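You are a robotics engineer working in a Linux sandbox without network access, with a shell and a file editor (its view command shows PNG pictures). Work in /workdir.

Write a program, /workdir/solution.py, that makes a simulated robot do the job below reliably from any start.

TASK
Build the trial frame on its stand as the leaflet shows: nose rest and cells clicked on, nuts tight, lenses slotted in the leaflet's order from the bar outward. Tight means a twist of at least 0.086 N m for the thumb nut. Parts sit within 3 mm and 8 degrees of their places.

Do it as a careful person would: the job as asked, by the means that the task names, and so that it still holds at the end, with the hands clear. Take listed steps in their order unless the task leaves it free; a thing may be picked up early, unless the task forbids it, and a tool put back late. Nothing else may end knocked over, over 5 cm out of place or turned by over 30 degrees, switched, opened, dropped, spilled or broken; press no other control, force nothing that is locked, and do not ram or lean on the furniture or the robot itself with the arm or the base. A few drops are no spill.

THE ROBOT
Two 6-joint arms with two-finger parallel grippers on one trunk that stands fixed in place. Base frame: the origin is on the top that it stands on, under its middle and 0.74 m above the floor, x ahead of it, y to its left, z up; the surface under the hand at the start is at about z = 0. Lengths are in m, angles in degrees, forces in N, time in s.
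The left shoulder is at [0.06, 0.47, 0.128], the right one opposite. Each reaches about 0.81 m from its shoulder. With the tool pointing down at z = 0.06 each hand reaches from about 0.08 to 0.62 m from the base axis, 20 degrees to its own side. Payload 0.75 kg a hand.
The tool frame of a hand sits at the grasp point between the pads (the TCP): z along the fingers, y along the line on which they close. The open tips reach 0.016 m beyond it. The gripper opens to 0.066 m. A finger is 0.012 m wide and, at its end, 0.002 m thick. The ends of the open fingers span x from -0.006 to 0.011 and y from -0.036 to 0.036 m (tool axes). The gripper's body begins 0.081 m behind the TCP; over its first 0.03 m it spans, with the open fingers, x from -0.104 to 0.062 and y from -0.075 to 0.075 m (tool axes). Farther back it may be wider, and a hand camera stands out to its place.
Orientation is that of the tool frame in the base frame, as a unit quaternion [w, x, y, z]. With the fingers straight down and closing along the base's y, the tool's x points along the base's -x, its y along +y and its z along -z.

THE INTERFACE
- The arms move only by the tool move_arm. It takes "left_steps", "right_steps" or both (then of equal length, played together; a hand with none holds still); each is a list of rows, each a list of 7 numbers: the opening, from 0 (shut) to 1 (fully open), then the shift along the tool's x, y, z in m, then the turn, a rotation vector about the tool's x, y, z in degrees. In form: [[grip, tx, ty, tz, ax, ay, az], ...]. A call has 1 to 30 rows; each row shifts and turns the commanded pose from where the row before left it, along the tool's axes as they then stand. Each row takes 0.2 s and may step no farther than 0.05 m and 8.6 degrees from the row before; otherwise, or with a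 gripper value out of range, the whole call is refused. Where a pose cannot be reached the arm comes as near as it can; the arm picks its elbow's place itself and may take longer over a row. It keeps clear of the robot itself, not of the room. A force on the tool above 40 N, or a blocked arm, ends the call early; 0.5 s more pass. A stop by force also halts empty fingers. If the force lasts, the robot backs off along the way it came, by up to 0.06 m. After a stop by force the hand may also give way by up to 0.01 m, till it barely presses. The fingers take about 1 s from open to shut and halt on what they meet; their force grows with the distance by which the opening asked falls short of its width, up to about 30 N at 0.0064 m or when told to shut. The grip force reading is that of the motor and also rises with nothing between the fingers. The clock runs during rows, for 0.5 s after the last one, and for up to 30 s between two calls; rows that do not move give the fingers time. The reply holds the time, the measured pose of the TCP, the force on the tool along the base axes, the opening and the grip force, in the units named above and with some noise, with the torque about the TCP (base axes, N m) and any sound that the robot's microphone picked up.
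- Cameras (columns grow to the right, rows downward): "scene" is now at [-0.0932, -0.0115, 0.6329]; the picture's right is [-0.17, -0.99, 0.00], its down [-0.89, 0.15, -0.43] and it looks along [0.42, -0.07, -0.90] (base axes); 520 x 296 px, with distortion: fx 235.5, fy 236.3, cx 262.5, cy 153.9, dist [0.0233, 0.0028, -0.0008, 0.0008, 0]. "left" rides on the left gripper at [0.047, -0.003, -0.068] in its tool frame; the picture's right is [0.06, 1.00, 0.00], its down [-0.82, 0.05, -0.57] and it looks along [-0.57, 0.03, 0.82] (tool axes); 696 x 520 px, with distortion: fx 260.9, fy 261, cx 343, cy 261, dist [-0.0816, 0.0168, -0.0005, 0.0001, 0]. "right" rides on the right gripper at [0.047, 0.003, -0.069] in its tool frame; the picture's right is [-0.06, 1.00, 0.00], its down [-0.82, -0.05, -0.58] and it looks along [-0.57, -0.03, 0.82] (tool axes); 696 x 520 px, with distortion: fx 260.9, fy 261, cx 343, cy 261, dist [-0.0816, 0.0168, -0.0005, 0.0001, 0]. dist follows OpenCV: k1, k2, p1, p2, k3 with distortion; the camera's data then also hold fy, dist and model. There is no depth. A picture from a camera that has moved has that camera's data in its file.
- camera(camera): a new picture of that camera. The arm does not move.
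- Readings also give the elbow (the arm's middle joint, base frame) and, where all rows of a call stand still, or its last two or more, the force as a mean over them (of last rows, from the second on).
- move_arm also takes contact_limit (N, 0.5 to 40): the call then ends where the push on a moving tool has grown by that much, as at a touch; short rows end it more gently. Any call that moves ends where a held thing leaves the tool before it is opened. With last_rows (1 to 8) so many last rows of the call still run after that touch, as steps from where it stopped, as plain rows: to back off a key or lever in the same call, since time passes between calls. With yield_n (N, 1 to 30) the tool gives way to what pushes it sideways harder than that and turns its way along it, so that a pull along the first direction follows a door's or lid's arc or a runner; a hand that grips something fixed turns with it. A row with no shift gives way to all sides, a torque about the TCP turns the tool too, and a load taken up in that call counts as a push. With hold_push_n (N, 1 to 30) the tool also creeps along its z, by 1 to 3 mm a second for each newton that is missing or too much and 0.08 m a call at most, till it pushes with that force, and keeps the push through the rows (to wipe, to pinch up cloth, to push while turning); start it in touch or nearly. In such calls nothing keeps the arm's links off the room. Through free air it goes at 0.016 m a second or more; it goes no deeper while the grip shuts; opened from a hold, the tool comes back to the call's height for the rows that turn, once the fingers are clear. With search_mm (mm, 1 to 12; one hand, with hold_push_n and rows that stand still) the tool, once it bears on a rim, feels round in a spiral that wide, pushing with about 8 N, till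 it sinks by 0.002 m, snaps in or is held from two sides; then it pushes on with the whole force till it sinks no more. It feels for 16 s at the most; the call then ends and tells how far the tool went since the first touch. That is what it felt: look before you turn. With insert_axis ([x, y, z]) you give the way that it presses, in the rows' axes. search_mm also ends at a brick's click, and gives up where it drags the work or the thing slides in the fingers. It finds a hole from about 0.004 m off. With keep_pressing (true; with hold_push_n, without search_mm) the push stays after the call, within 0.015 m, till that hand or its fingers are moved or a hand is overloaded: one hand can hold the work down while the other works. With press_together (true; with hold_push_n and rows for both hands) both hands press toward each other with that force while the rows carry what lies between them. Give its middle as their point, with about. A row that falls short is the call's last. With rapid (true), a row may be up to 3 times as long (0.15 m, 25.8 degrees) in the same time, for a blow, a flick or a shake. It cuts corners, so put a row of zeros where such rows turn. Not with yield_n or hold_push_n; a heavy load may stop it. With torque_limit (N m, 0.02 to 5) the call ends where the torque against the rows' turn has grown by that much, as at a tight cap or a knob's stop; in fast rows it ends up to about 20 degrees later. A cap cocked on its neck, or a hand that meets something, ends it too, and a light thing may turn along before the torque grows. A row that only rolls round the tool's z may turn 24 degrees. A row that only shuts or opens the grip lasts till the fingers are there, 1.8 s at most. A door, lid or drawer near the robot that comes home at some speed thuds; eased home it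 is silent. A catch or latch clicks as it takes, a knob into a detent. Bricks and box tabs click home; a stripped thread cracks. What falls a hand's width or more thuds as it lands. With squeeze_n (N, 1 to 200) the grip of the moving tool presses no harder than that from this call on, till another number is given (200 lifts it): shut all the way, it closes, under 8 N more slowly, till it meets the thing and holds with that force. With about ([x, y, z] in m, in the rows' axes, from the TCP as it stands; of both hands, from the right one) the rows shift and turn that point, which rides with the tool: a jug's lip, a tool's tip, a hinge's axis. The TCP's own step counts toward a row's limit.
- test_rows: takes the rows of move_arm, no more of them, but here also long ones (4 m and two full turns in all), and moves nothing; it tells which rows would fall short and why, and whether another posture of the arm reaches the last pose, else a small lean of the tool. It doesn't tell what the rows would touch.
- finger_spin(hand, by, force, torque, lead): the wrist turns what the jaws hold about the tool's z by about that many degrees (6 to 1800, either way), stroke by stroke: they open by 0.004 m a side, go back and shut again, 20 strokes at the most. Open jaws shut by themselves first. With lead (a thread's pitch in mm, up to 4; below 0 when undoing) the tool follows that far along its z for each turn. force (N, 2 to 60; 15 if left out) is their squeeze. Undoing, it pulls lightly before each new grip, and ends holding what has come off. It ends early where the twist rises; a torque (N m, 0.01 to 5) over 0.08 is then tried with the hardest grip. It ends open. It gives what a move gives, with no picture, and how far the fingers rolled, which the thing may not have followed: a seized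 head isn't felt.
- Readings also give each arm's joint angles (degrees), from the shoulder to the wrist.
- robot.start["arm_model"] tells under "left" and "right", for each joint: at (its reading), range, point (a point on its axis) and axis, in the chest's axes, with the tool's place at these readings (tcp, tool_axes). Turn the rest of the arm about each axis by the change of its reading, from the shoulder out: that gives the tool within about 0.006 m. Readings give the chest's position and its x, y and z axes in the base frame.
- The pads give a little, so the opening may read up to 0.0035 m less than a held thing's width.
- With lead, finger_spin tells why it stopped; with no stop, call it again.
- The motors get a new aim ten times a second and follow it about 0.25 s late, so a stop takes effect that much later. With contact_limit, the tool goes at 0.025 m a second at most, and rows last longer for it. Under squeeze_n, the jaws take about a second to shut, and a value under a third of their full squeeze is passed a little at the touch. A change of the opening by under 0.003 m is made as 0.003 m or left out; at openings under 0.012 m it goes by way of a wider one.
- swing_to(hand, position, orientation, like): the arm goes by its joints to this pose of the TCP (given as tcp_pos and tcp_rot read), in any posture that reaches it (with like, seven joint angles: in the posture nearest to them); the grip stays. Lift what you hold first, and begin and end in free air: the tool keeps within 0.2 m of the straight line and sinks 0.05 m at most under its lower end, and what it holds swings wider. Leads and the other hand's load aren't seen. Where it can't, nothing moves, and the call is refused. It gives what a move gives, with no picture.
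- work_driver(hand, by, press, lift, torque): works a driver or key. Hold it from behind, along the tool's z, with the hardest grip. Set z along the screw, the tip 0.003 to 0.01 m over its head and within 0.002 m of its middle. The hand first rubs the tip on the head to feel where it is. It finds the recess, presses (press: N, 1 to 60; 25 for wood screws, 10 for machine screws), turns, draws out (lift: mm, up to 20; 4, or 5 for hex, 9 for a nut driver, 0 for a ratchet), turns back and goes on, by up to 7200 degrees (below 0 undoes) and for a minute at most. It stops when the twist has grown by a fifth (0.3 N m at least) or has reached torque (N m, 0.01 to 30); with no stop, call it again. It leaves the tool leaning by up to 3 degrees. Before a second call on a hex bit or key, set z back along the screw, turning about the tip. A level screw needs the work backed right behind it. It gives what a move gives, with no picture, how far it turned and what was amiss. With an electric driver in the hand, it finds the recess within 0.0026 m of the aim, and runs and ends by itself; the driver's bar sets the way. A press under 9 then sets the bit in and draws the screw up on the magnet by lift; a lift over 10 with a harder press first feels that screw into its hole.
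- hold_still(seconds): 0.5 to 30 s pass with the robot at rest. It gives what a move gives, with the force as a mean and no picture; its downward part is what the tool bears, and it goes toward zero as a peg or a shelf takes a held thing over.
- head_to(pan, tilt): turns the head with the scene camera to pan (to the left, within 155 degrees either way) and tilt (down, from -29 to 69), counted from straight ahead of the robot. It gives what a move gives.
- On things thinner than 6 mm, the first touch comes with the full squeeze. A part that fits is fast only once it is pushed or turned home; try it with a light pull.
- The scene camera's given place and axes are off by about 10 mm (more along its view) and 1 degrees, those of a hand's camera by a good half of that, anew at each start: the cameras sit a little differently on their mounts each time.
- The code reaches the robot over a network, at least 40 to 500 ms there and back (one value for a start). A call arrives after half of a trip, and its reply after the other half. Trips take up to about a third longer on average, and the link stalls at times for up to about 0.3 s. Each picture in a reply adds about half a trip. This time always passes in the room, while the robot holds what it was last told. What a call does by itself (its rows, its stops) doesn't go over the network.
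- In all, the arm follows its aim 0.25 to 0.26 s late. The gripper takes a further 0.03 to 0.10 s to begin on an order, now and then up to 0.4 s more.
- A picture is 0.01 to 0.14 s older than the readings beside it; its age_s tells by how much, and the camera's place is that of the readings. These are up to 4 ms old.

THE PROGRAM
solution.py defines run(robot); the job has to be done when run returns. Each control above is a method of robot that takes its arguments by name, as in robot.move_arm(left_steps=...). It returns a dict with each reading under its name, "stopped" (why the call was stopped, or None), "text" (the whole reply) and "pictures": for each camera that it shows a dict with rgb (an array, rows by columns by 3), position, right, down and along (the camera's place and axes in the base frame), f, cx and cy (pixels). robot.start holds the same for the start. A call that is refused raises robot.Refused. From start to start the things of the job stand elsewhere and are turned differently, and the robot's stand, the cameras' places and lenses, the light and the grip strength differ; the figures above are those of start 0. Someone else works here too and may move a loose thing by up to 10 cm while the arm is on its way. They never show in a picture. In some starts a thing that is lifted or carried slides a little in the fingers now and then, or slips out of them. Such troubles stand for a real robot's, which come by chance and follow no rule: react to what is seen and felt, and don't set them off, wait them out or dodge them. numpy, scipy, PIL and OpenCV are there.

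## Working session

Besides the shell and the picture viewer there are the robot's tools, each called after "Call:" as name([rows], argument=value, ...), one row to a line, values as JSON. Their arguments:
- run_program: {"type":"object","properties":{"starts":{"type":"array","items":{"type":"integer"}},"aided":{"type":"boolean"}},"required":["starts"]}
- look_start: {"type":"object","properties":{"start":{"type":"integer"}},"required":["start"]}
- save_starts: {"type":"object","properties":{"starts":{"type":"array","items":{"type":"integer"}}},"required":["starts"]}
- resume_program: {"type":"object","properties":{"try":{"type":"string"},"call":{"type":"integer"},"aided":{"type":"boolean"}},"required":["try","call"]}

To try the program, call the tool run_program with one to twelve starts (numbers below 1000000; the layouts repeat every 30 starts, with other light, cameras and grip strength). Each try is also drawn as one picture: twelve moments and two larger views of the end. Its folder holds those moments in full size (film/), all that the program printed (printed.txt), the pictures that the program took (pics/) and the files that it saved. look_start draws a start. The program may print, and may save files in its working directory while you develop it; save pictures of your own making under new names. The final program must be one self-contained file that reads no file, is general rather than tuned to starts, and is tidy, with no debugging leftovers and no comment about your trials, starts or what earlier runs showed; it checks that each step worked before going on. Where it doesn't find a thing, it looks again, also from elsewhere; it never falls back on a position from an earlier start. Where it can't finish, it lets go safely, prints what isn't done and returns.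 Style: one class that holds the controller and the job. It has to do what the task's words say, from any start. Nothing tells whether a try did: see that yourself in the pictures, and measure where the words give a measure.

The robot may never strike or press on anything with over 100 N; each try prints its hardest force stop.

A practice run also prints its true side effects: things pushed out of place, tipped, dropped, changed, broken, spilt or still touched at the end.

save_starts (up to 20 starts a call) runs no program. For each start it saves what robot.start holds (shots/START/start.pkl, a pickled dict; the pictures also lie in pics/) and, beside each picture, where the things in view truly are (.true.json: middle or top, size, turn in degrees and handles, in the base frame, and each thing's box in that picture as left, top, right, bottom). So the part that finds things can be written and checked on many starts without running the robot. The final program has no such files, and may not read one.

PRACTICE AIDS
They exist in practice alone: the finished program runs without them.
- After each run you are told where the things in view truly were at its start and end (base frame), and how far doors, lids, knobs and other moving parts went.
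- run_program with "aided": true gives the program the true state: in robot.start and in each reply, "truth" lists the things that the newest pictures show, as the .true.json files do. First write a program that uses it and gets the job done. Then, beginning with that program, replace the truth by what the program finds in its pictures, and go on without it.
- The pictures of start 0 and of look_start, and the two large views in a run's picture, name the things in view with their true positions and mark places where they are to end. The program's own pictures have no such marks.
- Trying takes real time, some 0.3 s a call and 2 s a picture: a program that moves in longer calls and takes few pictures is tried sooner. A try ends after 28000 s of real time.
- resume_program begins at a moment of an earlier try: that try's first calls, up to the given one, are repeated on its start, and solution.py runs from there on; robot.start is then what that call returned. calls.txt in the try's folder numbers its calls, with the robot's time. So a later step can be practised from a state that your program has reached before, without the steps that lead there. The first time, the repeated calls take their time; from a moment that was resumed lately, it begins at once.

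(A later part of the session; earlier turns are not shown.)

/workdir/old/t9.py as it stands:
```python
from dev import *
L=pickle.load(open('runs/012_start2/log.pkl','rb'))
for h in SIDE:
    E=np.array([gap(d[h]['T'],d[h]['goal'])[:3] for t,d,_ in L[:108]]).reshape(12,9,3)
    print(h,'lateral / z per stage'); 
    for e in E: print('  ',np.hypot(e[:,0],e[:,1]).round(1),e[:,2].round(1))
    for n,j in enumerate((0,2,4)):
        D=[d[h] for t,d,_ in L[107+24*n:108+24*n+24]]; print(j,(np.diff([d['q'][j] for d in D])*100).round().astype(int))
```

```bash
cd /workdir; cat src/g_look.py src/h_travel.py src/i_find.py
```

```text
    # -- Looking ---------------------------------------------------------------------------------

    def snap(self, arm, picture=None):
        """A new view through a hand's camera."""
        if picture is None:
            picture = self.robot.camera(camera=arm.name)['pictures'][arm.name]
        self.set_joints(arm, joints_for(arm.name, camera_reading(picture) @ inv(arm.mount)))
        view = make_view(picture, arm.white)
        view.arm, view.pose = arm, self.place_of(arm.camera)
        own = [PALM.solids[0]] + [s for piece in FINGERS + [FINGER_ROOT] for s in both_fingers(piece, arm.opening)]
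        mask_out(view, [carry(inv(arm.camera.local), solid) for solid in own])
        other = self.other(arm)
        frames = links(other.name, other.q, other.errors)
        view.hand = [(PALM, frames[6]), (FOREARM, frames[3])] + [
            (FINGER, frames[6] @ np.diag((1, side, 1, 1)) @ pose((0, other.opening / 2, 0))) for side in (1, -1)]
        return view

    def sight(self, view, thing, place):
        """A view with all that may hide a thing in it, if the thing is at that place."""
        back = inv(view.pose)
        middle = carry(back @ place, thing.shape.middle)
        others = []
        for shape, where in view.hand + [(t.shape, self.place_of(t)) for t in self.things
                                         if t is not thing and t.state != 'unseen']:
            centre = carry(back @ where, shape.middle)
            along = np.clip(centre @ middle / (middle @ middle), 0, 1)
            if np.linalg.norm(centre - along * middle) < shape.radius + thing.shape.radius:
                others.append((shape, back @ where))
        return view, others

    def fit(self, view, thing, leeway=12, place=None, spread=np.zeros(6)):
        """Fit a thing in the newest view of a camera, near where the filter has it or near a place."""
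        view.pose = self.place_of(view.arm.camera)
        place = self.place_of(thing) if place is None else place
        moves = adjoint(inv(place)) @ (self.motion_of(thing if thing.state != 'unseen' else None)
                                       - self.motion_of(view.arm.camera))
        cov = moves @ self.cov @ moves.T + self.doubt(thing, spread, place) + 1e-6 * np.eye(6)
        return align([self.sight(view, thing, place)], thing.shape, place, cov, leeway)

    def accept(self, view, thing, fit, gate=math.inf):
        """Take a fit into the filter, allowing for what is not exact in the shapes and the lens."""
        ray = thing.shape.middle - (inv(fit.place) @ view.pose)[:3, 3]
        far, size = np.linalg.norm(ray), thing.shape.radius
        side = 0.1 + far / 1200
        turn = side / size / RAD
        floor = scatter(pose(thing.shape.middle, pointing(ray, (0.6, 0.7, 0.4))),
                        (side, side, side * max(1.5, far / size), 2 * turn, 2 * turn, turn))
        taken = self.fuse(thing, view.arm.camera, fit, floor, gate)
        view.pose = self.place_of(view.arm.camera)
        return taken

    def shift_to(self, view, thing, fit, spread):
        """A thing is found somewhere else than where it was."""
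        self.put(thing, thing.parent, fit.prior, 'loose' if thing.state == 'unseen' else thing.state)
        self.loosen(thing, spread)
        self.accept(view, thing, fit)

    def calibrate(self, arm, picture=None):
        """Find how a camera sits on its hand from the look of the fingers."""
        view = self.snap(arm, picture)
        mask_out(view, [])
        arm.shape = make_shape({'dark': [s for piece in FINGERS for s in both_fingers(piece, arm.opening)]})
        if self.cov[arm.camera.at, arm.camera.at].trace() > 10:
            given, trials = arm.camera.local, []
            for shift in itertools.product((0, -7, 7), (0,), (0, -9, 9), (0,), (0,), (0,)):
                arm.camera.local = nudge(given, np.array(shift))
                fit = self.fit(view, arm, 60)
                trials.append((fit.support, (inv(fit.place) @ view.pose)[:3, 3].tolist()))
            arm.camera.local = pose(max(trials)[1], given[:3, :3])
        fit = self.fit(view, arm, 6)
        if fit.support > 0.35:
            self.accept(view, arm, fit)
        return fit

    def in_view(self, view, thing):
        """The share of a thing that lies in the clear part of a view."""
        cloud = thing.shape.cloud[::1 + len(thing.shape.cloud) // 200]
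        points = carry(inv(view.pose) @ self.place_of(thing), cloud)
        return np.mean(sample(view.clear, project(view, points)) * (points[:, 2] > 15))

    def plate_fit(self, view, plate):
        """The best fit of the stand or a board anywhere in a view, or None."""
        material, half = PLATES[plate.model]
        fits = [self.fit(view, plate, 12, spot @ turn_z(quarter), (15, 15, 0, 0, 0, 6))
                for spot in plate_spots(view, material, half, 2)
                for quarter in range(0, 360, 90 if half[0] == half[1] else 180)]
        best = max((f for f in fits if f.count > 300 and f.support > 0.5), key=upright_support, default=None)
        return best if best and upright_support(best) > 0.35 else None

    def find_plates(self, view, wanted):
        """Search a view for plates, the plainest first; what stands on one is taken to have moved with it."""
        seen = []
        while True:
            fits = [(plate, self.plate_fit(view, plate)) for plate in wanted if plate not in seen]
            fits = [(plate, fit) for plate, fit in fits if fit]
            if not fits:
                return seen
            plate, fit = max(fits, key=lambda f: f[1].support * min(f[1].count, 450))
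            if plate.state == 'unseen' or not self.accept(view, plate, fit, 30):
                self.shift_to(view, plate, fit, (60, 60, 0, 0, 0, 20))
            seen.append(plate)

    def track_plate(self, view, plate):
        """Follow a plate that may have been nudged, from a hand that may be a little off; tells whether it shows."""
        self.loosen(plate, (0.15, 0.15, 0, 0, 0, 0.05))
        near = self.fit(view, plate)
        far = self.fit(view, plate, spread=(3, 3, 2, 0.7, 0.7, 1)) if near.count > 200 else near
        plain = near.support > 0.45 + 15 / (near.count + 1) and near.count > 70 + near.reach ** 2
        if plain and near.support > far.support - 0.04 and self.accept(view, plate, near, 30):
            return True
        if far is near or far.support < 0.45 + 30 / (far.count + 1):
            return False
        tool = np.arange(view.arm.at.stop - 6, view.arm.at.stop)
        self.cov[tool, tool] += 4 * ERROR_SPREAD[-6:] ** 2
        self.loosen(plate, (3, 3, 0, 0, 0, 1))
        return self.accept(view, plate, far, 40)

    def track_plates(self, view):
        """Follow the stand and the boards in a new view; gives those that it shows."""
        seen, missing = [], [plate for plate in self.plates if plate.state == 'unseen']
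        for plate in sorted((p for p in self.plates if p not in missing), key=lambda p: -self.in_view(view, p)):
            share = self.in_view(view, plate)
            if share > 0.08 and self.track_plate(view, plate):
                seen.append(plate)
            elif share > 0.3:
                missing.append(plate)
        return seen + self.find_plates(view, missing)

    def fit_in(self, views, thing, place, spread):
        """Fit a thing in several views, whose poses are taken as they are."""
        return align([self.sight(view, thing, place) for view in views], thing.shape, place,
                     self.doubt(thing, spread, place))

    def vacant(self, thing, place, leeway):
        """Whether a thing could be at a place without being inside another."""
        points, middle = carry(place, thing.shape.cloud[::3]), carry(place, thing.shape.middle)
        if any(np.linalg.norm(blank - middle[:2]) < 10 for blank in thing.blanks):
            return False
        for other in self.things:
            if other is not thing and other.state != 'unseen':
                back = inv(self.place_of(other))
                apart = np.linalg.norm(carry(back, middle) - other.shape.middle)
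                twin = other.kind == thing.kind and apart < (6 if other.state == 'placed' else 13)
                if twin or depth_in(other.shape, carry(back, points)).max() > leeway:
                    return False
        return True

    def homes_of(self, thing):
        board, places = HOMES[thing.kind]
        board = next(plate for plate in self.plates if plate.name == board)
        return [self.place_of(board) @ place for place in places]

    def rests_of(self, thing):
        """The ways in which a thing may lie: on a level top, or astray on its holder."""
        astray = [pose(home[:3, 3] * EZ - thing.shape.middle * (1, 1, 0)) for home in HOMES[thing.kind][1][:1]]
        return [resting_pose(thing.shape, unit(up)) for up in RESTS[thing.kind]] + astray

    def best_fit(self, views, thing, places, spread):
        fits = [self.fit_in(views, thing, place, spread) for place in places if self.vacant(thing, place, 4.5)]
        return max((fit for fit in fits if fit.count > 30 and self.vacant(thing, fit.place, 3)), key=merit, default=None)

    def sweep_for(self, views, thing, low, high):
        """The best fit of a thing that lies loose between two corners."""
        edges = [edge_maps(view, [outline(view, t.shape, inv(view.pose) @ self.place_of(t), step=1.5)
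                                  for t in self.things if t is not thing and t.state != 'unseen']) for view in views]
        return self.best_fit(views, thing, sweep(views, edges, thing.shape, self.rests_of(thing), low, high, 24),
                             (3, 3, 2, 7, 7, 8))

    # -- Getting about ---------------------------------------------------------------------------

    def extent(self, arm):
        """Points that span a hand and its load, in the tool's frame."""
        points = hand_hull(max(arm.opening, 66 * arm.grip))
        return np.vstack([points, carry(arm.load.local, arm.load.shape.hull)]) if arm.load else points

    def balls(self, arm, q):
        balls = arm_balls(arm.name, q, arm.errors)
        if arm.load:
            hull = arm.load.shape.hull
            points = carry(links(arm.name, q, arm.errors)[-1] @ arm.load.local, hull[::1 + len(hull) // 12])
            balls = np.vstack([balls, np.c_[points, np.full(len(points), 10)]])
        return balls

    def room_gap(self, balls):
        """How far balls are from the leaflet and the head's mast."""
        local = carry(inv(self.leaflet @ turn_y(LEAFLET_LEAN)), balls[:, :3])
        nearest = np.clip(local, (0, -LEAFLET_HALF, 0), (150, LEAFLET_HALF, LEAFLET_HEIGHT))
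        return min((np.linalg.norm(local - nearest, axis=1) - balls[:, 3]).min(), ball_gap(balls, MAST_BALLS))

    def rise(self, arm, q):
        """The joint path on which a hand goes straight up from q till it is above all that is on the bench."""
        tool = links(arm.name, q, arm.errors)[-1]
        need = CEILING - carry(tool, self.extent(arm))[:, 2].min()
        heights = np.linspace(0, need, 2 + int(need / 10))[1:] if need > 0 else []
        return [q] + [self.posture(arm, lifted(tool, z)) for z in heights]

    def crossing(self, arm, start, end, tuck, swing):
        """A joint path that stays above the bench; on the way the arm is tucked in and swung out by some degrees."""
        path, extent = [], self.extent(arm)
        for share in np.linspace(0, 1, 2 + int((np.abs(end - start).max() + 2 * max(tuck, swing)) / 3)):
            along = ramp(share, 0.2, 0.8) if swing else share
            away = ramp(min(share, 1 - share), 0, 0.2) if swing else math.sin(math.pi * share)
            q = np.clip(start + along * (end - start) + away * np.array([-swing, -tuck, 0.7 * tuck, 0, 0, 0]), LOWEST, HIGHEST)
            while carry(links(arm.name, q, arm.errors)[-1], extent)[:, 2].min() < CEILING - 5 and q[1] > LOWEST[1]:
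                q[1] -= 0.5
            path.append(q)
        return path

    def route(self, arm, q):
        """A path to q that is clear of the room and the other arm, or None."""
        up, down = self.rise(arm, arm.q), self.rise(arm, q)[::-1]
        other = self.balls(self.other(arm), self.other(arm).q)

        def gaps(path):
            return np.array([(self.room_gap(b), ball_gap(b, other)) for b in (self.balls(arm, p) for p in path)])

        least = np.minimum((20, 25), gaps([up[-1], down[0]]).min(0) - 3)
        if gaps(down)[:, 1].min() < 15:
            return None
        for tuck, swing in (0, 0), (12, 0), (25, 0), (45, 0), (0, 15), (15, 15), (30, 30), (30, 60):
            across = self.crossing(arm, up[-1], down[0], tuck, swing)
            if np.all(gaps(across) > least):
                return up + across + down
        return None

    def check(self, arm, stopped):
        if stopped:
            raise Setback(f'the {arm.name} arm was stopped: {stopped}')

    def follow(self, arm, path, pace=32.0):
        self.check(arm, self.move(arm, path, pace))

    def get_free(self, arm):
        """If an arm's commanded pose is in doubt, take it up into free air and set that anew."""
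        if not arm.sure:
            arm.aim = arm.q if arm.aim is None else arm.aim
            path = self.rise(arm, arm.q)
            if len(path) > 1:
                self.move(arm, path, 20, learn=False)
            self.anchor(arm)

    def travel(self, arm, q, beside=False):
        """Take an arm to a posture over the top of things; the other arm makes way if it has to."""
        self.get_free(arm)
        other, path = self.other(arm), self.route(arm, q)
        crowded = path is None or ball_gap(self.balls(arm, q), self.balls(other, other.q)) < 90
        if crowded and not beside and np.abs(other.q - PARKED)[:5].max() > 5:
            self.park(other)
            path = self.route(arm, q)
        if path is None:
            raise Setback(f'the {arm.name} arm has no clear way')
        self.follow(arm, path)

    def park(self, arm):
        parked = np.r_[PARKED[:5], np.clip(arm.q[5], -90, 90)]
        self.get_free(arm)
        self.follow(arm, self.route(arm, parked) or self.rise(arm, arm.q) + [parked])

    def viewpoint(self, arm, target, distance, tilts=(0, 12, 24, 36), headings=range(-180, 180, 30), near=None):
        """The handiest posture from which an arm's camera sees a point, with a cost; None if there is none."""
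        found, near = [], arm.q if near is None else near
        for tilt, heading in itertools.product(tilts, headings):
            axes = rot((0, 0, heading)) @ rot((0, 9 - tilt, 0)) @ DOWN
            tool, sight = pose(target - axes @ (distance * SIGHT + arm.mount[:3, 3]), axes), axes @ SIGHT
            too_low = max(0, CEILING - 15 - carry(tool, self.extent(arm))[:, 2].min())
            q = joints_for(arm.name, pose(too_low * sight / sight[2]) @ tool, arm.errors)
            if slack(q) > 3:
                found.append((3 * abs(tilt - tilts[0]) + 0.3 * np.abs(q - near).sum(), tilt, heading, q))
        for cost, _, _, q in sorted(found):
            if self.room_gap(self.balls(arm, q)) > 20:
                return cost, q
        return None

    # -- Finding the parts -----------------------------------------------------------------------

    def track(self, view, thing, spread):
        """Follow a part in a new view, where it was or within a spread of that; tells whether it shows."""
        near = self.fit(view, thing)
        far = self.fit(view, thing, 20, spread=spread) if merit(near) < 0.7 else near
        if merit(near) > max(PLAIN, merit(far) - 0.08) and self.accept(view, thing, near, 25):
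            return True
        if merit(far) < PLAIN + 0.05 or far.count < 1.5 * thing.shape.radius:
            return False
        self.loosen(thing, spread)
        return self.accept(view, thing, far)

    def look(self, arm, *things):
        """Take a picture and follow in it the plates, the hand's load and some parts; view.seen tells which show."""
        view = self.snap(arm)
        view.seen = self.track_plates(view)
        for thing in dict.fromkeys((arm.load, *things)):
            if thing in self.parts and thing.state != 'unseen' and self.track(view, thing, LEEWAY[thing.state]):
                view.seen.append(thing)
        return view

    def look_at(self, target, distance, things=(), arms=None, **angles):
        """Look at a point with the handiest empty hand; gives None where none can."""
        target, options = np.array(target, float), []
        for arm in arms or [arm for arm in self.arms if arm.load is None]:
            found = self.viewpoint(arm, target, distance, **angles)
            if found:
                options.append((found[0] - 0.3 * SIDE[arm.name] * target[1], arm.name, arm, found[1]))
        if not options:
            return None
        arm, q = min(options)[2:]
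        if arm.load is None:
            arm.grip = 1.0
        self.travel(arm, q)
        return self.look(arm, *things)

    def look_around(self, target, distance, count):
        """Views of a point from several sides."""
        views, anchors, headings = [], [], list(range(-180, 180, 30))
        while len(views) < count:
            view = self.look_at(target, distance, tilts=(24, 12, 36, 0), headings=headings)
            if view is None:
                break
            views.append(view)
            plate = next((thing for thing in view.seen if thing in self.plates), None)
            anchors.append((plate, inv(self.place_of(plate)) @ view.pose))
            tool = self.place_of(view.arm)
            headings = [h for h in headings if abs(wrap(h + 90 - yaw_of(tool[:, 1:]))) > 70]
        for view, (plate, local) in zip(views, anchors):
            view.pose = self.place_of(plate) @ local
        return views

    def lay(self, thing, place):
        """Take a part to lie loose at about a place, and to go along with the plate that it is on."""
        middle = carry(place, thing.shape.middle)
        under = [plate for plate in self.plates if plate.state != 'unseen'
                 and np.all(np.abs(carry(inv(self.place_of(plate)), middle)[:2]) < PLATES[plate.name][1])]
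        self.put(thing, under[0] if under else None, place, 'loose')
        self.loosen(thing, (1.5, 1.5, 0.7, 2, 2, 3))

    def lose(self, thing):
        """Note that a part is not where it was."""
        if thing.state != 'unseen':
            thing.last_seen = carry(self.place_of(thing), thing.shape.middle)
            self.put(thing, None, self.place_of(thing), 'unseen')
        thing.examined = thing.done = False
        for arm in self.arms:
            if arm.load is thing:
                arm.load = None

    def search(self, things, middle, half):
        """Look over a square of the bench for parts: first on their holders, then lying loose."""
        views = self.look_around((*middle, 15), 1.6 * half, 3)
        if not views:
            return
        fits = [(thing, self.best_fit(views, thing, [home], (1.5, 1.5, 0.5, 2, 3, 2)))
                for thing in things for home in self.homes_of(thing)]
        for thing, fit in sorted((f for f in fits if f[1]), key=lambda f: -merit(f[1])):
            if thing.state == 'unseen' and merit(fit) > PLAIN + 0.05 and self.vacant(thing, fit.place, 3):
                self.lay(thing, fit.place)
                thing.examined = True
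        for thing in things:
            if thing.state == 'unseen':
                fit = self.sweep_for(views, thing, middle - half, middle + half)
                if fit and merit(fit) > PLAIN:
                    self.lay(thing, fit.place)

    def goal_of(self, thing):
        """The pose in the room at which a part belongs. A side arm lies level, however the bar rolls in its pockets."""
        goal = self.place_of(thing.base) @ thing.goal
        if thing.kind == 'side arm':
            return pose(carry(goal, 8 * EZ) - 8 * EZ, self.place_of(self.stand)[:3, :3])
        return goal

    def misfit(self, thing, place):
        """By how much a part at a place is off its seat: the shift of its middle, and its turn."""
        off = inv(self.goal_of(thing) @ pose(thing.shape.middle)) @ place @ pose(thing.shape.middle)
        return off[:3, 3], np.linalg.norm(rotvec(off) * SEATS[thing.kind].heed)

    def in_seat(self, thing, place):
        """Whether a part at a place is on its seat, if not yet quite down."""
        if thing.base.state == 'unseen':
            return False
        shift, turn = self.misfit(thing, place)
        return turn < 10 and np.linalg.norm(shift[:2]) < 3.3 and -4 < shift[2] < SEATS[thing.kind].entry - 2

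    def take_place(self, thing, place):
        """Take a part to be where it has been seen."""
        if self.in_seat(thing, place):
            self.put(thing, thing.base, place, 'placed')
            self.loosen(thing, SEATS[thing.kind].play)
        else:
            self.lay(thing, place)
        thing.examined = True
        thing.done = thing.state == 'placed' and thing.kind not in FASTENED and self.seated(thing)

    def examine(self, thing):
        """Look closely at a part from several sides and settle how it lies."""
        views = self.look_around(carry(self.place_of(thing), thing.shape.middle), 110 + 1.3 * thing.shape.radius, 3)
        place = self.place_of(thing)
        middle = carry(place, thing.shape.middle)[:2]
        if not views:
            fits = []
        elif thing.state == 'placed':
            shifts = itertools.product((0,), (0, -7, 7), (0, 7))
            fits = [self.fit_in(views, thing, place @ pose(shift), LEEWAY['placed']) for shift in shifts]
        else:
            fits = [self.best_fit(views, thing, [place], (3, 3, 2, 7, 7, 8)),
                    self.sweep_for(views, thing, middle - 30, middle + 30)]
        fit = max((fit for fit in fits if fit), key=merit, default=None)
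        if fit is None or merit(fit) < PLAIN:
            self.lose(thing)
            thing.blanks.append(middle)
        else:
            self.take_place(thing, fit.place)

    def find(self, thing):
        """Search for a part where it was last seen and then all over the bench."""
        spots = [(self.place_of(plate)[:2, 3], 170) for plate in self.plates]
        spots += [(np.array((x, y)), 150) for x in (150, 380) for y in (0, 240, -240)]
        near = self.homes_of(thing)[0][:2, 3] if thing.last_seen is None else thing.last_seen[:2]
        thing.blanks = []
        for middle, half in [(near, 130)] + sorted(spots, key=lambda spot: np.linalg.norm(spot[0] - near)):
            self.search([thing], middle, half)
            if thing.state != 'unseen' and not thing.examined:
                self.examine(thing)
            if thing.state != 'unseen':
                return
        raise Setback(f'the {thing.name} is nowhere to be seen')

    def survey(self):
        """Look over the bench from high up till the stand and both boards have shown."""
        for x, y in (310, -200), (310, 200), (310, 0), (220, -260), (220, 260), (400, -100), (400, 100), (180, 0):
            if all(plate.examined for plate in self.plates) and all(arm.examined for arm in self.arms):
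                return
            view = self.look_at((x, y, 0), 400, arms=[arm for arm in self.arms if not arm.examined], headings=(0,))
            if view:
                view.seen += self.find_plates(view, [p for p in self.plates if not p.examined and p not in view.seen])
                for node in view.seen + [view.arm] * bool(view.seen):
                    node.examined = True
        for plate in self.plates:
            if not plate.examined:
                raise Setback(f'the {plate.name} is nowhere to be seen')

    def get_bearings(self):
        """Calibrate the cameras, then find the stand, the boards, the leaflet and the parts."""
        for arm in self.arms:
            for attempt in range(3):
                if self.calibrate(arm, None if attempt else self.robot.start['pictures'][arm.name]).support > 0.4:
                    break
                self.anchor(arm)
                self.set_grip(arm, 40 - 20 * attempt)
        self.survey()
        for arm in self.arms:
            side = SIDE[arm.name]
            view = self.look_at((540, 60 * side, 100), 400, arms=[arm], tilts=(50,), headings=(-20 * side,))
            leaflet = view and leaflet_pose(view)
            if leaflet is not None:
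                self.leaflet = leaflet
                break
        for board, half in (self.parts_board, 180), (self.lens_board, 150):
            kept = [part for part in self.parts if HOMES[part.kind][0] == board.name]
            self.search(kept, self.place_of(board)[:2, 3], half)
```

```bash
cd /workdir; cat x_log.py; cat x_exp.py; cat my/d4.py
```

```text
import pickle,os,io,time,traceback,re
np.set_printoptions(precision=1,suppress=True,linewidth=190)
class _P(pickle.Pickler):
    def persistent_id(s,o):
        for k,v in SHAPES.items():
            if o is v: return k
        if isinstance(o,SimpleNamespace) and (hasattr(o,'slope_x') or hasattr(o,'planes')): return 'none'
    def reducer_override(s,o):
        return (SimpleNamespace,(),o.__dict__) if isinstance(o,Node) else NotImplemented
class _U(pickle.Unpickler):
    def persistent_load(s,k): return SHAPES.get(k)
    def find_class(s,m,n): return Node if n in('Node','SimpleNamespace') else super().find_class(m,n)
_SKIP=('robot','logf','shot','now','truth','txt','ncall','depth')
def _dump(B):
    f=io.BytesIO(); _P(f).dump({k:v for k,v in B.__dict__.items() if k not in _SKIP and not callable(v)}); return f.getvalue()
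def _s(x):
    if isinstance(x,Node): return x.name if hasattr(x,'name') else f'grasp{carry(x.tool,BITE)}z{x.tool[:3,2]}y{x.tool[:3,1]}'
    if isinstance(x,np.ndarray): return str(twist(x) if x.shape==(4,4) else x)
    if isinstance(x,float): return f'{x:.2f}'
    if isinstance(x,(list,tuple)): return '['+','.join(map(_s,x))+']'
    return '' if callable(x) or isinstance(x,SimpleNamespace) else str(x)
class Logged(FrameBuilder):
    def __init__(s,robot,state=None):
        s.logf=open('log.pkl','wb'); s.txt=open('log.txt','w'); s.shot=s.now=s.ncall=s.depth=0; s.truth=robot.start.get('truth')
        if state is None: super().__init__(robot)
        else: s.__dict__.update(_U(io.BytesIO(state)).load()); s.robot=robot; s.take_readings(robot.start)
    def note(s,*a): s.txt.write(f'{s.now:6.0f} c{s.ncall} '+' '*s.depth+' '.join(map(_s,a))+'\n'); s.txt.flush()
    def take_readings(s,reply):
        s.now=reply['time']; return super().take_readings(reply)
    def call(s,control,**kw):
        s.ncall+=1; r=super().call(control,**kw)
        extra=[l for l in r.get('text','').split('\n') if l.strip() and not re.match(r'(time|left_|right_|chest|head pan|(left|right) joints allow)',l)]
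        if extra or r['stopped']: s.note('  >',control,r['stopped'],' | '.join(extra)[:500])
        return r
    def snap(s,arm,picture=None):
        given=picture is not None
        if not given:
            s.ncall+=1; r=s.robot.camera(camera=arm.name); picture=r['pictures'][arm.name]; s.truth=r.get('truth')
        p={k:v for k,v in picture.items() if k!='rgb'}
        p['png']=cv2.imencode('.png',np.uint8(picture['rgb']))[1] if given else None
        s.shot+=not given
        cov=s.cov; s.cov=np.float32(cov); state=_dump(s); s.cov=cov
        pickle.dump(dict(state=state,picture=p,arm=arm.name,truth=s.truth,time=s.now,shot=s.shot,where=[f.name for f in traceback.extract_stack()[-9:-1] if f.name not in('w','look')]),s.logf); s.logf.flush()
        s.merits=[]
        return super().snap(arm,picture)
    def fit(s,view,thing,*a,**k):
        f=super().fit(view,thing,*a,**k); s.merits.append((thing,f)); return f
    def look(s,arm,*things):
        was={t:inv(s.place_of(arm))@s.place_of(t) for t in s.things if t.state!='unseen'}
        v=super().look(arm,*things); out=[]
        for t in dict.fromkeys(t for t,f in s.merits):
            F=[f for u,f in s.merits if u is t]; d=''
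            if t in was and t in v.seen: g=gap(inv(s.place_of(arm))@s.place_of(t)@pose(t.shape.middle),was[t]@pose(t.shape.middle)); d=f' d{np.linalg.norm(g[:3]):.1f}/{np.linalg.norm(g[3:]):.1f}'
            out.append(('' if t in v.seen else '!')+t.name+' '+','.join(f'{merit(f)*100:.0f}' for f in F[:2])+(f'+{len(F)-2}' if len(F)>2 else '')+f' n{F[0].count}'+d)
        s.merits=[]; s.note(f'#{s.shot}',arm.name[0].upper(),'; '.join(out)); return v
    def aside(s,*a):
        r=super().aside(*a); s.note('aside',np.linalg.norm(r,axis=1)); return r
    def plan(s,thing):
        t=time.process_time()
        r=super().plan(thing); s.note('PLAN',thing.name,f'{time.process_time()-t:.1f}s'); return r
    def best_fit(s,views,thing,places,spread):
        f=super().best_fit(views,thing,places,spread)
        if f and (len(places)>1 or merit(f)>0.3): s.note('best',thing.name,len(places),float(merit(f)),carry(f.place,thing.shape.middle),'up',f.place[2,:3])
        return f
    def take_hold(s,arm,*a):
        try: super().take_hold(arm,*a)
        finally: s.note('opening',float(arm.opening))
    def advance(s,thing):
        os.makedirs('states',exist_ok=True); open(f'states/{s.ncall}.pkl','wb').write(_dump(s))
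        if s.now>LIMIT: raise TimeoutError
        try: super().advance(thing)
        except Setback as e:
            if SKIP and ('no way' in str(e) or thing.steps>=SKIP) and thing.kind!='bar':
                s.note('SKIPPED',thing.name,e); s.recover()
                for a in s.arms:
                    if a.load: s.set_aside(a)
                for t in s.parts:
                    if t is thing or t.base is thing or (thing.kind=='side arm' and t.name==thing.name.replace('side arm','nut')): t.done=t.examined=True
            else: raise
def _wrap(name):
    def w(s,*a,**k):
        s.note(name.upper(),*a); s.depth+=1
        try: return getattr(FrameBuilder,name)(s,*a,**k)
        finally: s.depth-=1
    setattr(Logged,name,w)
for _n in 'pick insert hand_over lay_down examine find search recover park lose tighten push_home check_all survey set_aside review_load'.split():
    if hasattr(FrameBuilder,_n): _wrap(_n)
LIMIT,SKIP=1e9,0
def run(robot):
    state=open(RESUME,'rb').read() if 'RESUME' in globals() else None
    B=Logged(robot,state)
    try:
        if 'experiment' in globals(): experiment(B)
        elif state is None: B.build()
        else: B.work()
    except Exception: B.note(traceback.format_exc()[-600:])
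    B.note('END')

KEYS={46: (np.float64(-0.0784), np.float64(-0.0065), np.float64(0.6465)), 76: (np.float64(-0.078), np.float64(-0.0001), np.float64(0.6467)), 106: (np.float64(-0.0749), np.float64(-0.0099), np.float64(0.6512)), 136: (np.float64(-0.0862), np.float64(-0.0037), np.float64(0.6382)), 166: (np.float64(-0.0881), np.float64(0.0172), np.float64(0.6382)), 196: (np.float64(-0.0745), np.float64(0.0108), np.float64(0.6519)), 226: (np.float64(-0.0892), np.float64(0.0143), np.float64(0.6367)), 256: (np.float64(-0.078), np.float64(0.0044), np.float64(0.6469))}
LIMIT,SKIP=1150,12
def _spin(s,arm,thing):
    def spin(**k):
        q=arm.q; r=s.call('finger_spin',hand=arm.name,**k); arm.sure=False
        s.note('spun',k,q,'->',arm.q,'op',float(arm.opening),'tq',str(r[arm.name+'_torque']),arm.force,'tool',twist(inv(s.place_of(thing.base)@thing.goal)@s.place_of(arm)@pose((0,0,16)))[:3],[k for k in r if not re.match('left|right|chest',k)])
        s.loosen(thing,(0.1,0.1,1,0,0,0)); s.look(arm,thing.base,thing); s.note('nut',*s.misfit(thing,s.place_of(thing)))
        return r
    def row(*rows):
        r=s.call('move_arm',**{arm.name+'_steps':[list(x) for x in rows]}); s.note('row',rows[0][0],rows[0][6],'q6',float(arm.q[5]),'tq',str(r[arm.name+'_torque']),'op',float(arm.opening)); return r
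    by=360 if s.exp==76 else 1800
    for k in range(8 if by==360 else 4):
        r=spin(by=by,force=15,torque=0.1,lead=0.7)
        if r['stopped'] or r.get('fingers rolled',by)<0.5*by and k: break
    Z=[0,0,0,0,0]
    for k in range(3): row([0.42,*Z,-20],[0.42,*Z,0],[0.42,*Z,0])
    for k in range(3): row([0.42,*Z,2],[0.42,*Z,0],[0.42,*Z,0],[0.42,*Z,0])
    row([0,*Z,0])
    for k in range(8):
        r=row([0,*Z,1],[0,*Z,0],[0,*Z,0],[0,*Z,0])
        if abs(r[arm.name+'_torque'][2])>0.25: break
    row([0.42,*Z,0])
    if s.exp==106:
        for t in 0.15,0.22,0.35,0.6: spin(by=360,force=15,torque=t,lead=0.7)
    arm.grip=0.42; s.get_free(arm); thing.done=True; s.check_fit(arm,thing)
Logged.spin=_spin
def experiment(B):
    global LIMIT
    B.exp=next((n for n,p in KEYS.items() if np.allclose(p,B.robot.start['pictures']['scene']['position'])),None)
    B.get_bearings()
    skip={46:(1,2,3,8,9,10,11,12,13),76:(1,2,3,8,9,10,11,12,13),106:(1,2,3,8,9,10,11,12,13),136:(1,4,5,6,7),166:(1,4,5,6,7)}.get(B.exp,())
    for k in skip: B.parts[k].done=B.parts[k].examined=True
    for p in B.parts:
        if p.state=='loose' and not p.examined: B.examine(p)
    open('scene.pkl','wb').write(_dump(B))
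    B.work()
# dry run of the handling code on the kinematic stand-in, with looks faked
exec(open('dev.py').read()); exec(open('x_log.py').read()); os.chdir('my')
s=int(sys.argv[1]); S=Sim(s); B=Logged(S,open(f'scene{s}.pkl','rb').read()); B.heard=''
for t in B.things: t.done=False; t.steps=0; t.examined=True
for a in B.arms: a.examined=True
def look(arm,*things): return SimpleNamespace(seen=B.things,arm=arm)
B.look=look; th0=B.take_hold
def take_hold(arm,thing,grasp):
    S.op[arm.name]=grasp.width; sg=B.set_grip; B.set_grip=lambda *a:None; arm.grip=grasp.width/66; arm.opening=grasp.width; th0(arm,thing,grasp); B.set_grip=sg
B.take_hold=take_hold; B.aside=lambda *a:np.zeros((1,3))
ph=B.push_home
def push_home(t):
    try: ph(t)
    except Setback: t.done=True
B.push_home=push_home
def spin(a,t): t.done=True
B.spin=spin; SKIP=8; B.work()
```

```bash
cd /workdir; cat dev.py; cat lg.sh; cat ins.py; cat t9.py; ls; ls runs 2>/dev/null | tail -3
```

```text
import glob,pickle,time,sys
exec(compile(''.join(open(f).read() for f in sorted(glob.glob('/workdir/src/[a-z]_*.py'))),'/workdir/my/all.py','exec'))
open('/workdir/my/all.py','w').write(''.join(open(f).read() for f in sorted(glob.glob('/workdir/src/[a-z]_*.py'))))
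from lib import sheet,load
np.set_printoptions(precision=2,suppress=True,linewidth=190)
def tile(ims,out='my/a.png',width=1800):
    rows=[[]]
    for im in ims:
        if rows[-1] and sum(i.shape[1]+4 for i in rows[-1])+im.shape[1]>width: rows.append([])
        rows[-1].append(im)
    R=[]
    for r in rows:
        h=max(i.shape[0] for i in r); x=np.hstack([cv2.copyMakeBorder(i,0,h-i.shape[0]+4,0,4,0) for i in r]); R.append(x)
    w=max(r.shape[1] for r in R); cv2.imwrite(out,np.vstack([cv2.copyMakeBorder(r,0,0,0,w-r.shape[1],0) for r in R]))
MOUNT={'left':pose((47.05,-2.82,-68.7),(-28.083,-26.428,83.64)),'right':pose((47.05,2.82,-68.7),(-26.85,-28.553,90.216))}
def start_truth(s):
    import json; T={}
    for f in glob.glob(f'/workdir/shots/{s}/pics/*.true.json'):
        for t in json.load(open(f))['things']: T[t['name'],tuple(t['centre'])]=t
    return list(T.values())
class Fake:
    class Refused(Exception): pass
    def __init__(s,start): s.start=start
def fake(s): return Fake(pickle.load(open(f'/workdir/shots/{s}/start.pkl','rb')))
def draw(rgb,view,items,scale=2,crop=None,flip=True,text=''):
    "items: (shape, place in room[, others]) or fit lines"
    im=cv2.resize(np.uint8(rgb)[:,:,::-1],None,fx=scale,fy=scale,interpolation=cv2.INTER_CUBIC); P=[]
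    for it in items:
        o=outline(view,it[0],inv(view.pose)@it[1],it[2] if len(it)>2 else (),2.5); P.append(o.pixel)
        if not len(o.pixel): continue
        off,w=find_edges(view,o,3); g=borne_out(off,w,np.zeros(len(off)),1.0)
        for p,gg in zip(o.pixel,g): cv2.circle(im,tuple(np.round(((p+0.5)*scale-0.5)*4).astype(int)),3,(0,255,0) if gg>0.3 else (0,0,255),-1,cv2.LINE_AA,2)
    if crop is not None and len(np.vstack(P)):
        P=np.vstack(P if crop>0 else P[-1:]); lo=np.maximum(0,(P.min(0)-abs(crop))*scale).astype(int); hi=((P.max(0)+abs(crop))*scale).astype(int); im=im[lo[1]:hi[1],lo[0]:hi[0]]
    im=np.ascontiguousarray(im[::-1,::-1] if flip else im)
    if text: cv2.putText(im,text,(3,14),0,0.5,(255,0,255),1,cv2.LINE_AA)
    return im
STARTS=list(range(30))+[46,76,106,136,166,196,226,256]
class Sim:
    "kinematic stand-in for the robot: rows are followed exactly"
    class Refused(Exception): pass
    def __init__(s,n):
        s.start=fake(n).start; s.T={h:tool_reading(s.start,h) for h in SIDE}; s.op={h:66. for h in SIDE}; s.t=0
        s.m={h:inv(s.T[h])@camera_reading(s.start['pictures'][h]) for h in SIDE}
    def reply(s):
        r={'stopped':None,'time':s.t,'text':''}
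        for h,T in s.T.items():
            q=joints_for(h,T); q=q-drag(q,0); T=links(h,q)[-1]; x,y,z,w=Rotation.from_matrix(T[:3,:3]).as_quat()
            r.update({h+'_tcp_pos':T[:3,3]/1000,h+'_tcp_rot':[w,x,y,z],h+'_joint angles':np.insert(q,2,0),h+'_opening':s.op[h]/1000,h+'_ft_force':[0,0,0],h+'_grip_force':0})
        return r
    def swing_to(s,hand,position,orientation,like):
        s.T[hand]=tool_reading({hand+'_tcp_pos':position,hand+'_tcp_rot':orientation},hand); return s.reply()
    def move_arm(s,**kw):
        for h in SIDE:
            for r in kw.get(h+'_steps',[]): s.T[h]=s.T[h]@pose(np.array(r[1:4])*1000,r[4:]); s.op[h]=66*r[0]; s.t+=0.2
        return s.reply()
    def camera(s,camera):
        C=tool_reading(s.reply(),camera)@s.m[camera]; p=dict(s.start['pictures'][camera]); p.update(position=C[:3,3]/1000,right=C[:3,0],down=C[:3,1],along=C[:3,2]); return {'pictures':{camera:p}}
import io,os,json
class _U(pickle.Unpickler):
    def persistent_load(s,k): return SHAPES.get(k)
    def find_class(s,m,n): return Node if n in('Node','SimpleNamespace') else super().find_class(m,n)
def folder(run,start): return f'/workdir/runs/{run:03d}_start{start}'
def entries(run,start):
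    f=open(folder(run,start)+'/log.pkl','rb'); E=[]
    files=sorted(p for p in glob.glob(folder(run,start)+'/pics/*.png') if not os.path.basename(p).startswith('000') and 'scene' not in p)
    while True:
        try: e=pickle.load(f)
        except Exception: return E
        e['file']=None if e['picture']['png'] is not None else files[e['shot']-1] if e['shot']<=len(files) else None; E.append(e)
def pic(e):
    p=dict(e['picture']); p['rgb']=cv2.imdecode(p['png'],1) if p['png'] is not None else cv2.imread(e['file'])[:,:,::-1]; return p
def restore(e):
    B=FrameBuilder.__new__(FrameBuilder); B.__dict__=_U(io.BytesIO(e['state'])).load(); B.cov=np.float64(B.cov); B.robot=None
    for a in B.arms: a.state='free'
    return B,B.arms[e['arm']=='right']
#!/bin/bash
# lg.sh run start [from call] [to call]: compact log
sed -E 's/(left|right) joints allow a turn[^|]*\|? ?//; s/(lens|parts) board [0-9,+]+ n[0-9]+ d[0-9]\.[0-9]\/0\.[0-9];? ?//g; s/ +/ /g' runs/$(printf %03d $1)_start$2/log.txt | grep -vE '> move_arm None *$' | awk -v a=${3:-0} -v b=${4:-99999} '{c=substr($2,2)+0} ($2!~/^c[0-9]/)||(c>=a&&c<=b)' | cut -d' ' -f3- | cut -c1-${W:-260}
# ins.py run kind starts... : each insertion of a kind in one line, with the truth at the next picture
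exec(open('dev.py').read()); import re
TN={'bridge bar':'bar','lens cell':'cell','thumb nut':'nut','nose rest':'nose rest','side arm':'side arm','minus sphere lens':'red lens','plus sphere lens':'black lens','minus cylinder lens':'yellow lens','plus cylinder lens':'blue lens','filter lens':'green lens','prism lens':'white lens'}
run,kind=int(sys.argv[1]),sys.argv[2]
def truth(e,name):
    B,_=restore(e); th=[t for t in B.parts if t.name==name][0]; T=e['truth'] or []; S=[t for t in T if t['name']=='trial frame stand']
    if not S: return '?'
    S=turn_z(S[0]['yaw'],np.array(S[0]['centre'])*(1000,1000,0)); G=np.eye(4); n=th
    while n.base is not None: G=n.goal@G; n=n.base
    c=[(carry(inv(S@G),np.array(t['centre'])*1000)-th.shape.middle,t) for t in T if TN.get(t['name'])==th.model]
    if not c: return '?'
    d,t=min(c,key=lambda x:np.linalg.norm(x[0])); return f"T{d.round().astype(int)}y{wrap(t['yaw']-yaw_of(S)):.0f}t{t['tilt']}"
for s in sys.argv[3:]:
    E={e['shot']:e for e in entries(run,int(s))}; L=open(folder(run,int(s))+'/log.txt').read().split('\n'); on=None
    for l in L:
        m=re.match(r'\s*\d+ c(\d+) (\S+) ?(.*)',l)
        if m and m[2].isupper() and m[2]!='PARK':
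            if on: print(re.sub(' +',' ',o)+(' !'+m[3][:40] if m[2]=='SETBACK' else '')); on=None
            mm=re.match(r'(left|right) ([a-z ]+) \[',m[3]) if m[2]=='INSERT' else re.match(r'()([a-z ]+)',m[3]) if m[2]=='PUSH_HOME' else None
            if mm and mm[2].endswith(kind): on=mm[2]; o=f'{s} c{m[1]} {mm[1][:1] or "push"} {on[:3]}:'; low=False
        elif on:
            w=l.split(None,2)[2] if len(l.split())>2 else ''
            if w.startswith('aside'): o+=' a'+str(max(map(float,re.findall(r'[\d.]+',w))))
            if w.startswith('lower'): v=re.findall(r'-?[\d.]+',w); o+=f' {float(v[1]):.1f}/{float(v[4]):.0f}'; low=True
            if 'snap' in w: o+=' SNAP'
            if w.startswith('#') and low: k=int(w.split()[0][1:]); o+=f' #{k}'+truth(E[k],on)
            if w.startswith('sits'): o+=' '+w[5:]
# t9.py scene:partindex ... : top view around a part, with the counts of picks
exec(open('dev.py').read()); exec(open('x_log.py').read()); os.chdir('my'); ims=[]
for a in sys.argv[1:]:
    s,k=map(int,a.split(':')); B=Logged(Sim(s),open(f'scene{s}.pkl','rb').read()); th=B.parts[k]
    for t in B.parts[:k]: B.put(t,t.base,B.goal_of(t),'placed')
    c=carry(B.place_of(th),th.shape.middle); im=np.full((300,300,3),235,np.uint8); S=[(carry(B.place_of(t),x),t) for t in B.things if t.state!='unseen' for x in t.shape.solids]
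    for p,t in sorted(S,key=lambda p:p[0][:,2].max()):
        px=np.int32((150-(p[:,[1,0]]-c[[1,0]])*1.6)*8); g=int(220-p[:,2].max()*2.3)
        cv2.fillConvexPoly(im,cv2.convexHull(px),(0,g//2,255) if t is th else (g,g,g) if t in B.plates else (255,g,g//2),cv2.LINE_AA,3)
    W=B.ways_to_pick(th); cv2.putText(im,f'{a} {th.name} {len(W)}',(3,14),0,0.45,(0,120,0),1); ims.append(im)
    print(a,th.name,c.round(),'up',B.place_of(th)[2,:3].round(2),'picks',len(W),sorted({tuple(carry(g.tool,BITE).round().astype(int).tolist()) for _,g in W}))
tile(ims,'a.png',1530)
build.sh
dev.py
ins.py
lg.sh
lib.py
my
nl.sh
old
pics
runs
shots
solution.py
src
start0
t1.py
t2.py
t3.py
t4.py
t5.py
t6.py
t7.py
t8.py
t9.py
v.py
x_exp.py
x_log.py
x_survey.py
x_trim.py
019_start7
019_start76
019_start8
```

```bash
cd /workdir; grep -hE "finger_spin|spun|row " runs/019_start106/log.txt | cut -c1-330 | head -44; ls runs/019_start106
```

```text
   379 c198    > finger_spin None fingers rolled: 691.0 | strokes: 8
   379 c198  spun {'by': 1800, 'force': 15, 'torque': 0.1, 'lead': 0.7} [58.5 33.9 63.9 -1.9 85.9  1.8] -> [ 58.4  33.9  63.2  -1.8  86.9 148.8] op 24.10 tq [-0.08, 0.05, -0.01] [0.9 3.9 1.4] tool [-1.2  0.1 11.7] [stopped,text,time,head pan, tilt,fingers rolled,strokes,truth,pictures]
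   450 c200    > finger_spin the grip shut on nothing fingers rolled: 180.0 | strokes: 2 | stopped: the grip shut on nothing
   450 c200  spun {'by': 1800, 'force': 15, 'torque': 0.1, 'lead': 0.7} [ 58.5  33.6  63.6  -1.8  86.7 148.9] -> [58.3 34.  62.1 -1.3 88.7 35.7] op 0.00 tq [-0.07, -0.03, -0.02] [-1.6 -1.8 -1.3] tool [-2.2  2.  16.2] [stopped,text,time,head pan, tilt,fingers rolled,strokes,truth,pictures]
   452 c202  row 0.42 -20 q6 15.90 tq [0.0, -0.12, -0.03] op 28.00
   453 c203  row 0.42 -20 q6 -3.98 tq [-0.03, 0.12, 0.0] op 28.00
   455 c204  row 0.42 -20 q6 -23.88 tq [-0.07, 0.07, -0.02] op 28.00
   456 c205  row 0.42 2 q6 -22.27 tq [-0.1, 0.1, -0.02] op 28.00
   458 c206  row 0.42 2 q6 -20.48 tq [0.03, -0.03, 0.04] op 28.00
   459 c207  row 0.42 2 q6 -18.55 tq [-0.08, 0.1, -0.01] op 28.00
   461 c208  row 0 0 q6 -18.38 tq [-0.08, 0.01, 0.01] op 0.00
   462 c209  row 0 1 q6 -17.48 tq [0.1, -0.09, -0.02] op 0.00
   464 c210  row 0 1 q6 -16.30 tq [-0.15, 0.04, 0.0] op 0.00
   465 c211  row 0 1 q6 -15.41 tq [0.13, -0.07, 0.03] op 0.00
   467 c212  row 0 1 q6 -14.57 tq [-0.09, 0.01, 0.03] op 0.00
   468 c213  row 0 1 q6 -13.59 tq [0.08, -0.11, 0.04] op 0.00
   470 c214  row 0 1 q6 -12.61 tq [0.16, -0.06, 0.01] op 0.00
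   472 c215  row 0 1 q6 -11.61 tq [-0.11, 0.07, 0.03] op 0.00
   473 c216  row 0 1 q6 -10.80 tq [0.09, -0.06, 0.02] op 0.00
   475 c217  row 0.42 0 q6 -10.55 tq [-0.1, 0.06, -0.01] op 28.00
   478 c218    > finger_spin the jaws are shut, and hold nothing fingers rolled: 0.0 | strokes: 0 | stopped: the jaws are shut, and hold nothing
   478 c218  spun {'by': 360, 'force': 15, 'torque': 0.15, 'lead': 0.7} [ 58.1  33.9  62.1  -1.2  88.6 -10.6] -> [ 58.2  33.9  62.   -1.6  88.5 -10.4] op 0.00 tq [0.07, -0.09, 0.0] [-0.8 -2.  -1. ] tool [-2.5 -0.4 17.6] [stopped,text,time,head pan, tilt,fingers rolled,strokes,truth,pictures]
   481 c220    > finger_spin the jaws are shut, and hold nothing fingers rolled: 0.0 | strokes: 0 | stopped: the jaws are shut, and hold nothing
   481 c220  spun {'by': 360, 'force': 15, 'torque': 0.22, 'lead': 0.7} [ 58.3  33.9  62.   -1.6  88.3 -10.2] -> [ 58.2  33.9  62.   -1.6  88.5 -10.4] op 0.00 tq [0.08, -0.04, 0.0] [ 0.1 -1.4 -0.4] tool [-3.   0.1 17.7] [stopped,text,time,head pan, tilt,fingers rolled,strokes,truth,pictures]
   484 c222    > finger_spin the jaws are shut, and hold nothing fingers rolled: 0.0 | strokes: 0 | stopped: the jaws are shut, and hold nothing
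   484 c222  spun {'by': 360, 'force': 15, 'torque': 0.35, 'lead': 0.7} [ 58.3  33.9  62.   -1.6  88.3 -10.2] -> [ 58.2  33.9  62.   -1.6  88.5 -10.4] op 0.00 tq [0.08, -0.05, 0.02] [-0.9 -1.8 -0.9] tool [-3.   0.4 17.7] [stopped,text,time,head pan, tilt,fingers rolled,strokes,truth,pictures]
   487 c224    > finger_spin the jaws are shut, and hold nothing fingers rolled: 0.0 | strokes: 0 | stopped: the jaws are shut, and hold nothing
   487 c224  spun {'by': 360, 'force': 15, 'torque': 0.6, 'lead': 0.7} [ 58.3  33.9  62.   -1.6  88.3 -10.2] -> [ 58.2  33.9  62.   -1.6  88.5 -10.4] op 0.00 tq [0.05, -0.02, 0.02] [-0.6 -1.   0.2] tool [-2.9  0.4 17.7] [stopped,text,time,head pan, tilt,fingers rolled,strokes,truth,pictures]
   622 c278    > finger_spin None fingers rolled: 786.0 | strokes: 8
   622 c278  spun {'by': 1800, 'force': 15, 'torque': 0.1, 'lead': 0.7} [56.2 20.  86.  -1.3 71.2 -3.4] -> [  56.3   20.    85.4   -1.6   71.7 -155.2] op 24.80 tq [0.06, 0.06, 0.01] [-0.3 -0.7  0.7] tool [-1.4 -0.4 13.9] [stopped,text,time,head pan, tilt,fingers rolled,strokes,truth,pictures]
   684 c280    > finger_spin None fingers rolled: 660.0 | strokes: 7
   684 c280  spun {'by': 1800, 'force': 15, 'torque': 0.1, 'lead': 0.7} [  56.4   20.    85.4   -1.8   71.8 -155.1] -> [  56.3   19.9   85.8   -1.6   71.7 -156.8] op 24.80 tq [-0.12, -0.04, 0.02] [ 0.5  0.  -1.1] tool [ 0.1  0.4 12.9] [stopped,text,time,head pan, tilt,fingers rolled,strokes,truth,pictures]
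   686 c282  row 0.42 -20 q6 -137.06 tq [-0.13, -0.06, -0.01] op 28.00
   687 c283  row 0.42 -20 q6 -117.05 tq [0.15, 0.09, -0.05] op 28.00
   689 c284  row 0.42 -20 q6 -97.13 tq [0.0, -0.01, 0.0] op 28.00
   690 c285  row 0.42 2 q6 -98.53 tq [0.0, 0.0, 0.02] op 28.00
   692 c286  row 0.42 2 q6 -100.52 tq [0.0, 0.02, 0.0] op 28.00
   693 c287  row 0.42 2 q6 -102.55 tq [-0.04, -0.03, -0.01] op 28.00
   695 c288  row 0 0 q6 -102.82 tq [-0.03, 0.0, 0.02] op 14.00
   696 c289  row 0 1 q6 -103.49 tq [-0.01, 0.09, 0.03] op 14.00
   698 c290  row 0 1 q6 -104.68 tq [-0.03, 0.0, 0.04] op 14.00
   699 c291  row 0 1 q6 -105.49 tq [0.0, 0.01, 0.04] op 14.00
   701 c292  row 0 1 q6 -106.66 tq [-0.02, -0.01, 0.06] op 14.00
   702 c293  row 0 1 q6 -107.57 tq [-0.04, 0.01, 0.05] op 14.00
calls.txt
film
film.png
log.pkl
log.txt
pics
printed.txt
scene.pkl
solution.py
states
```

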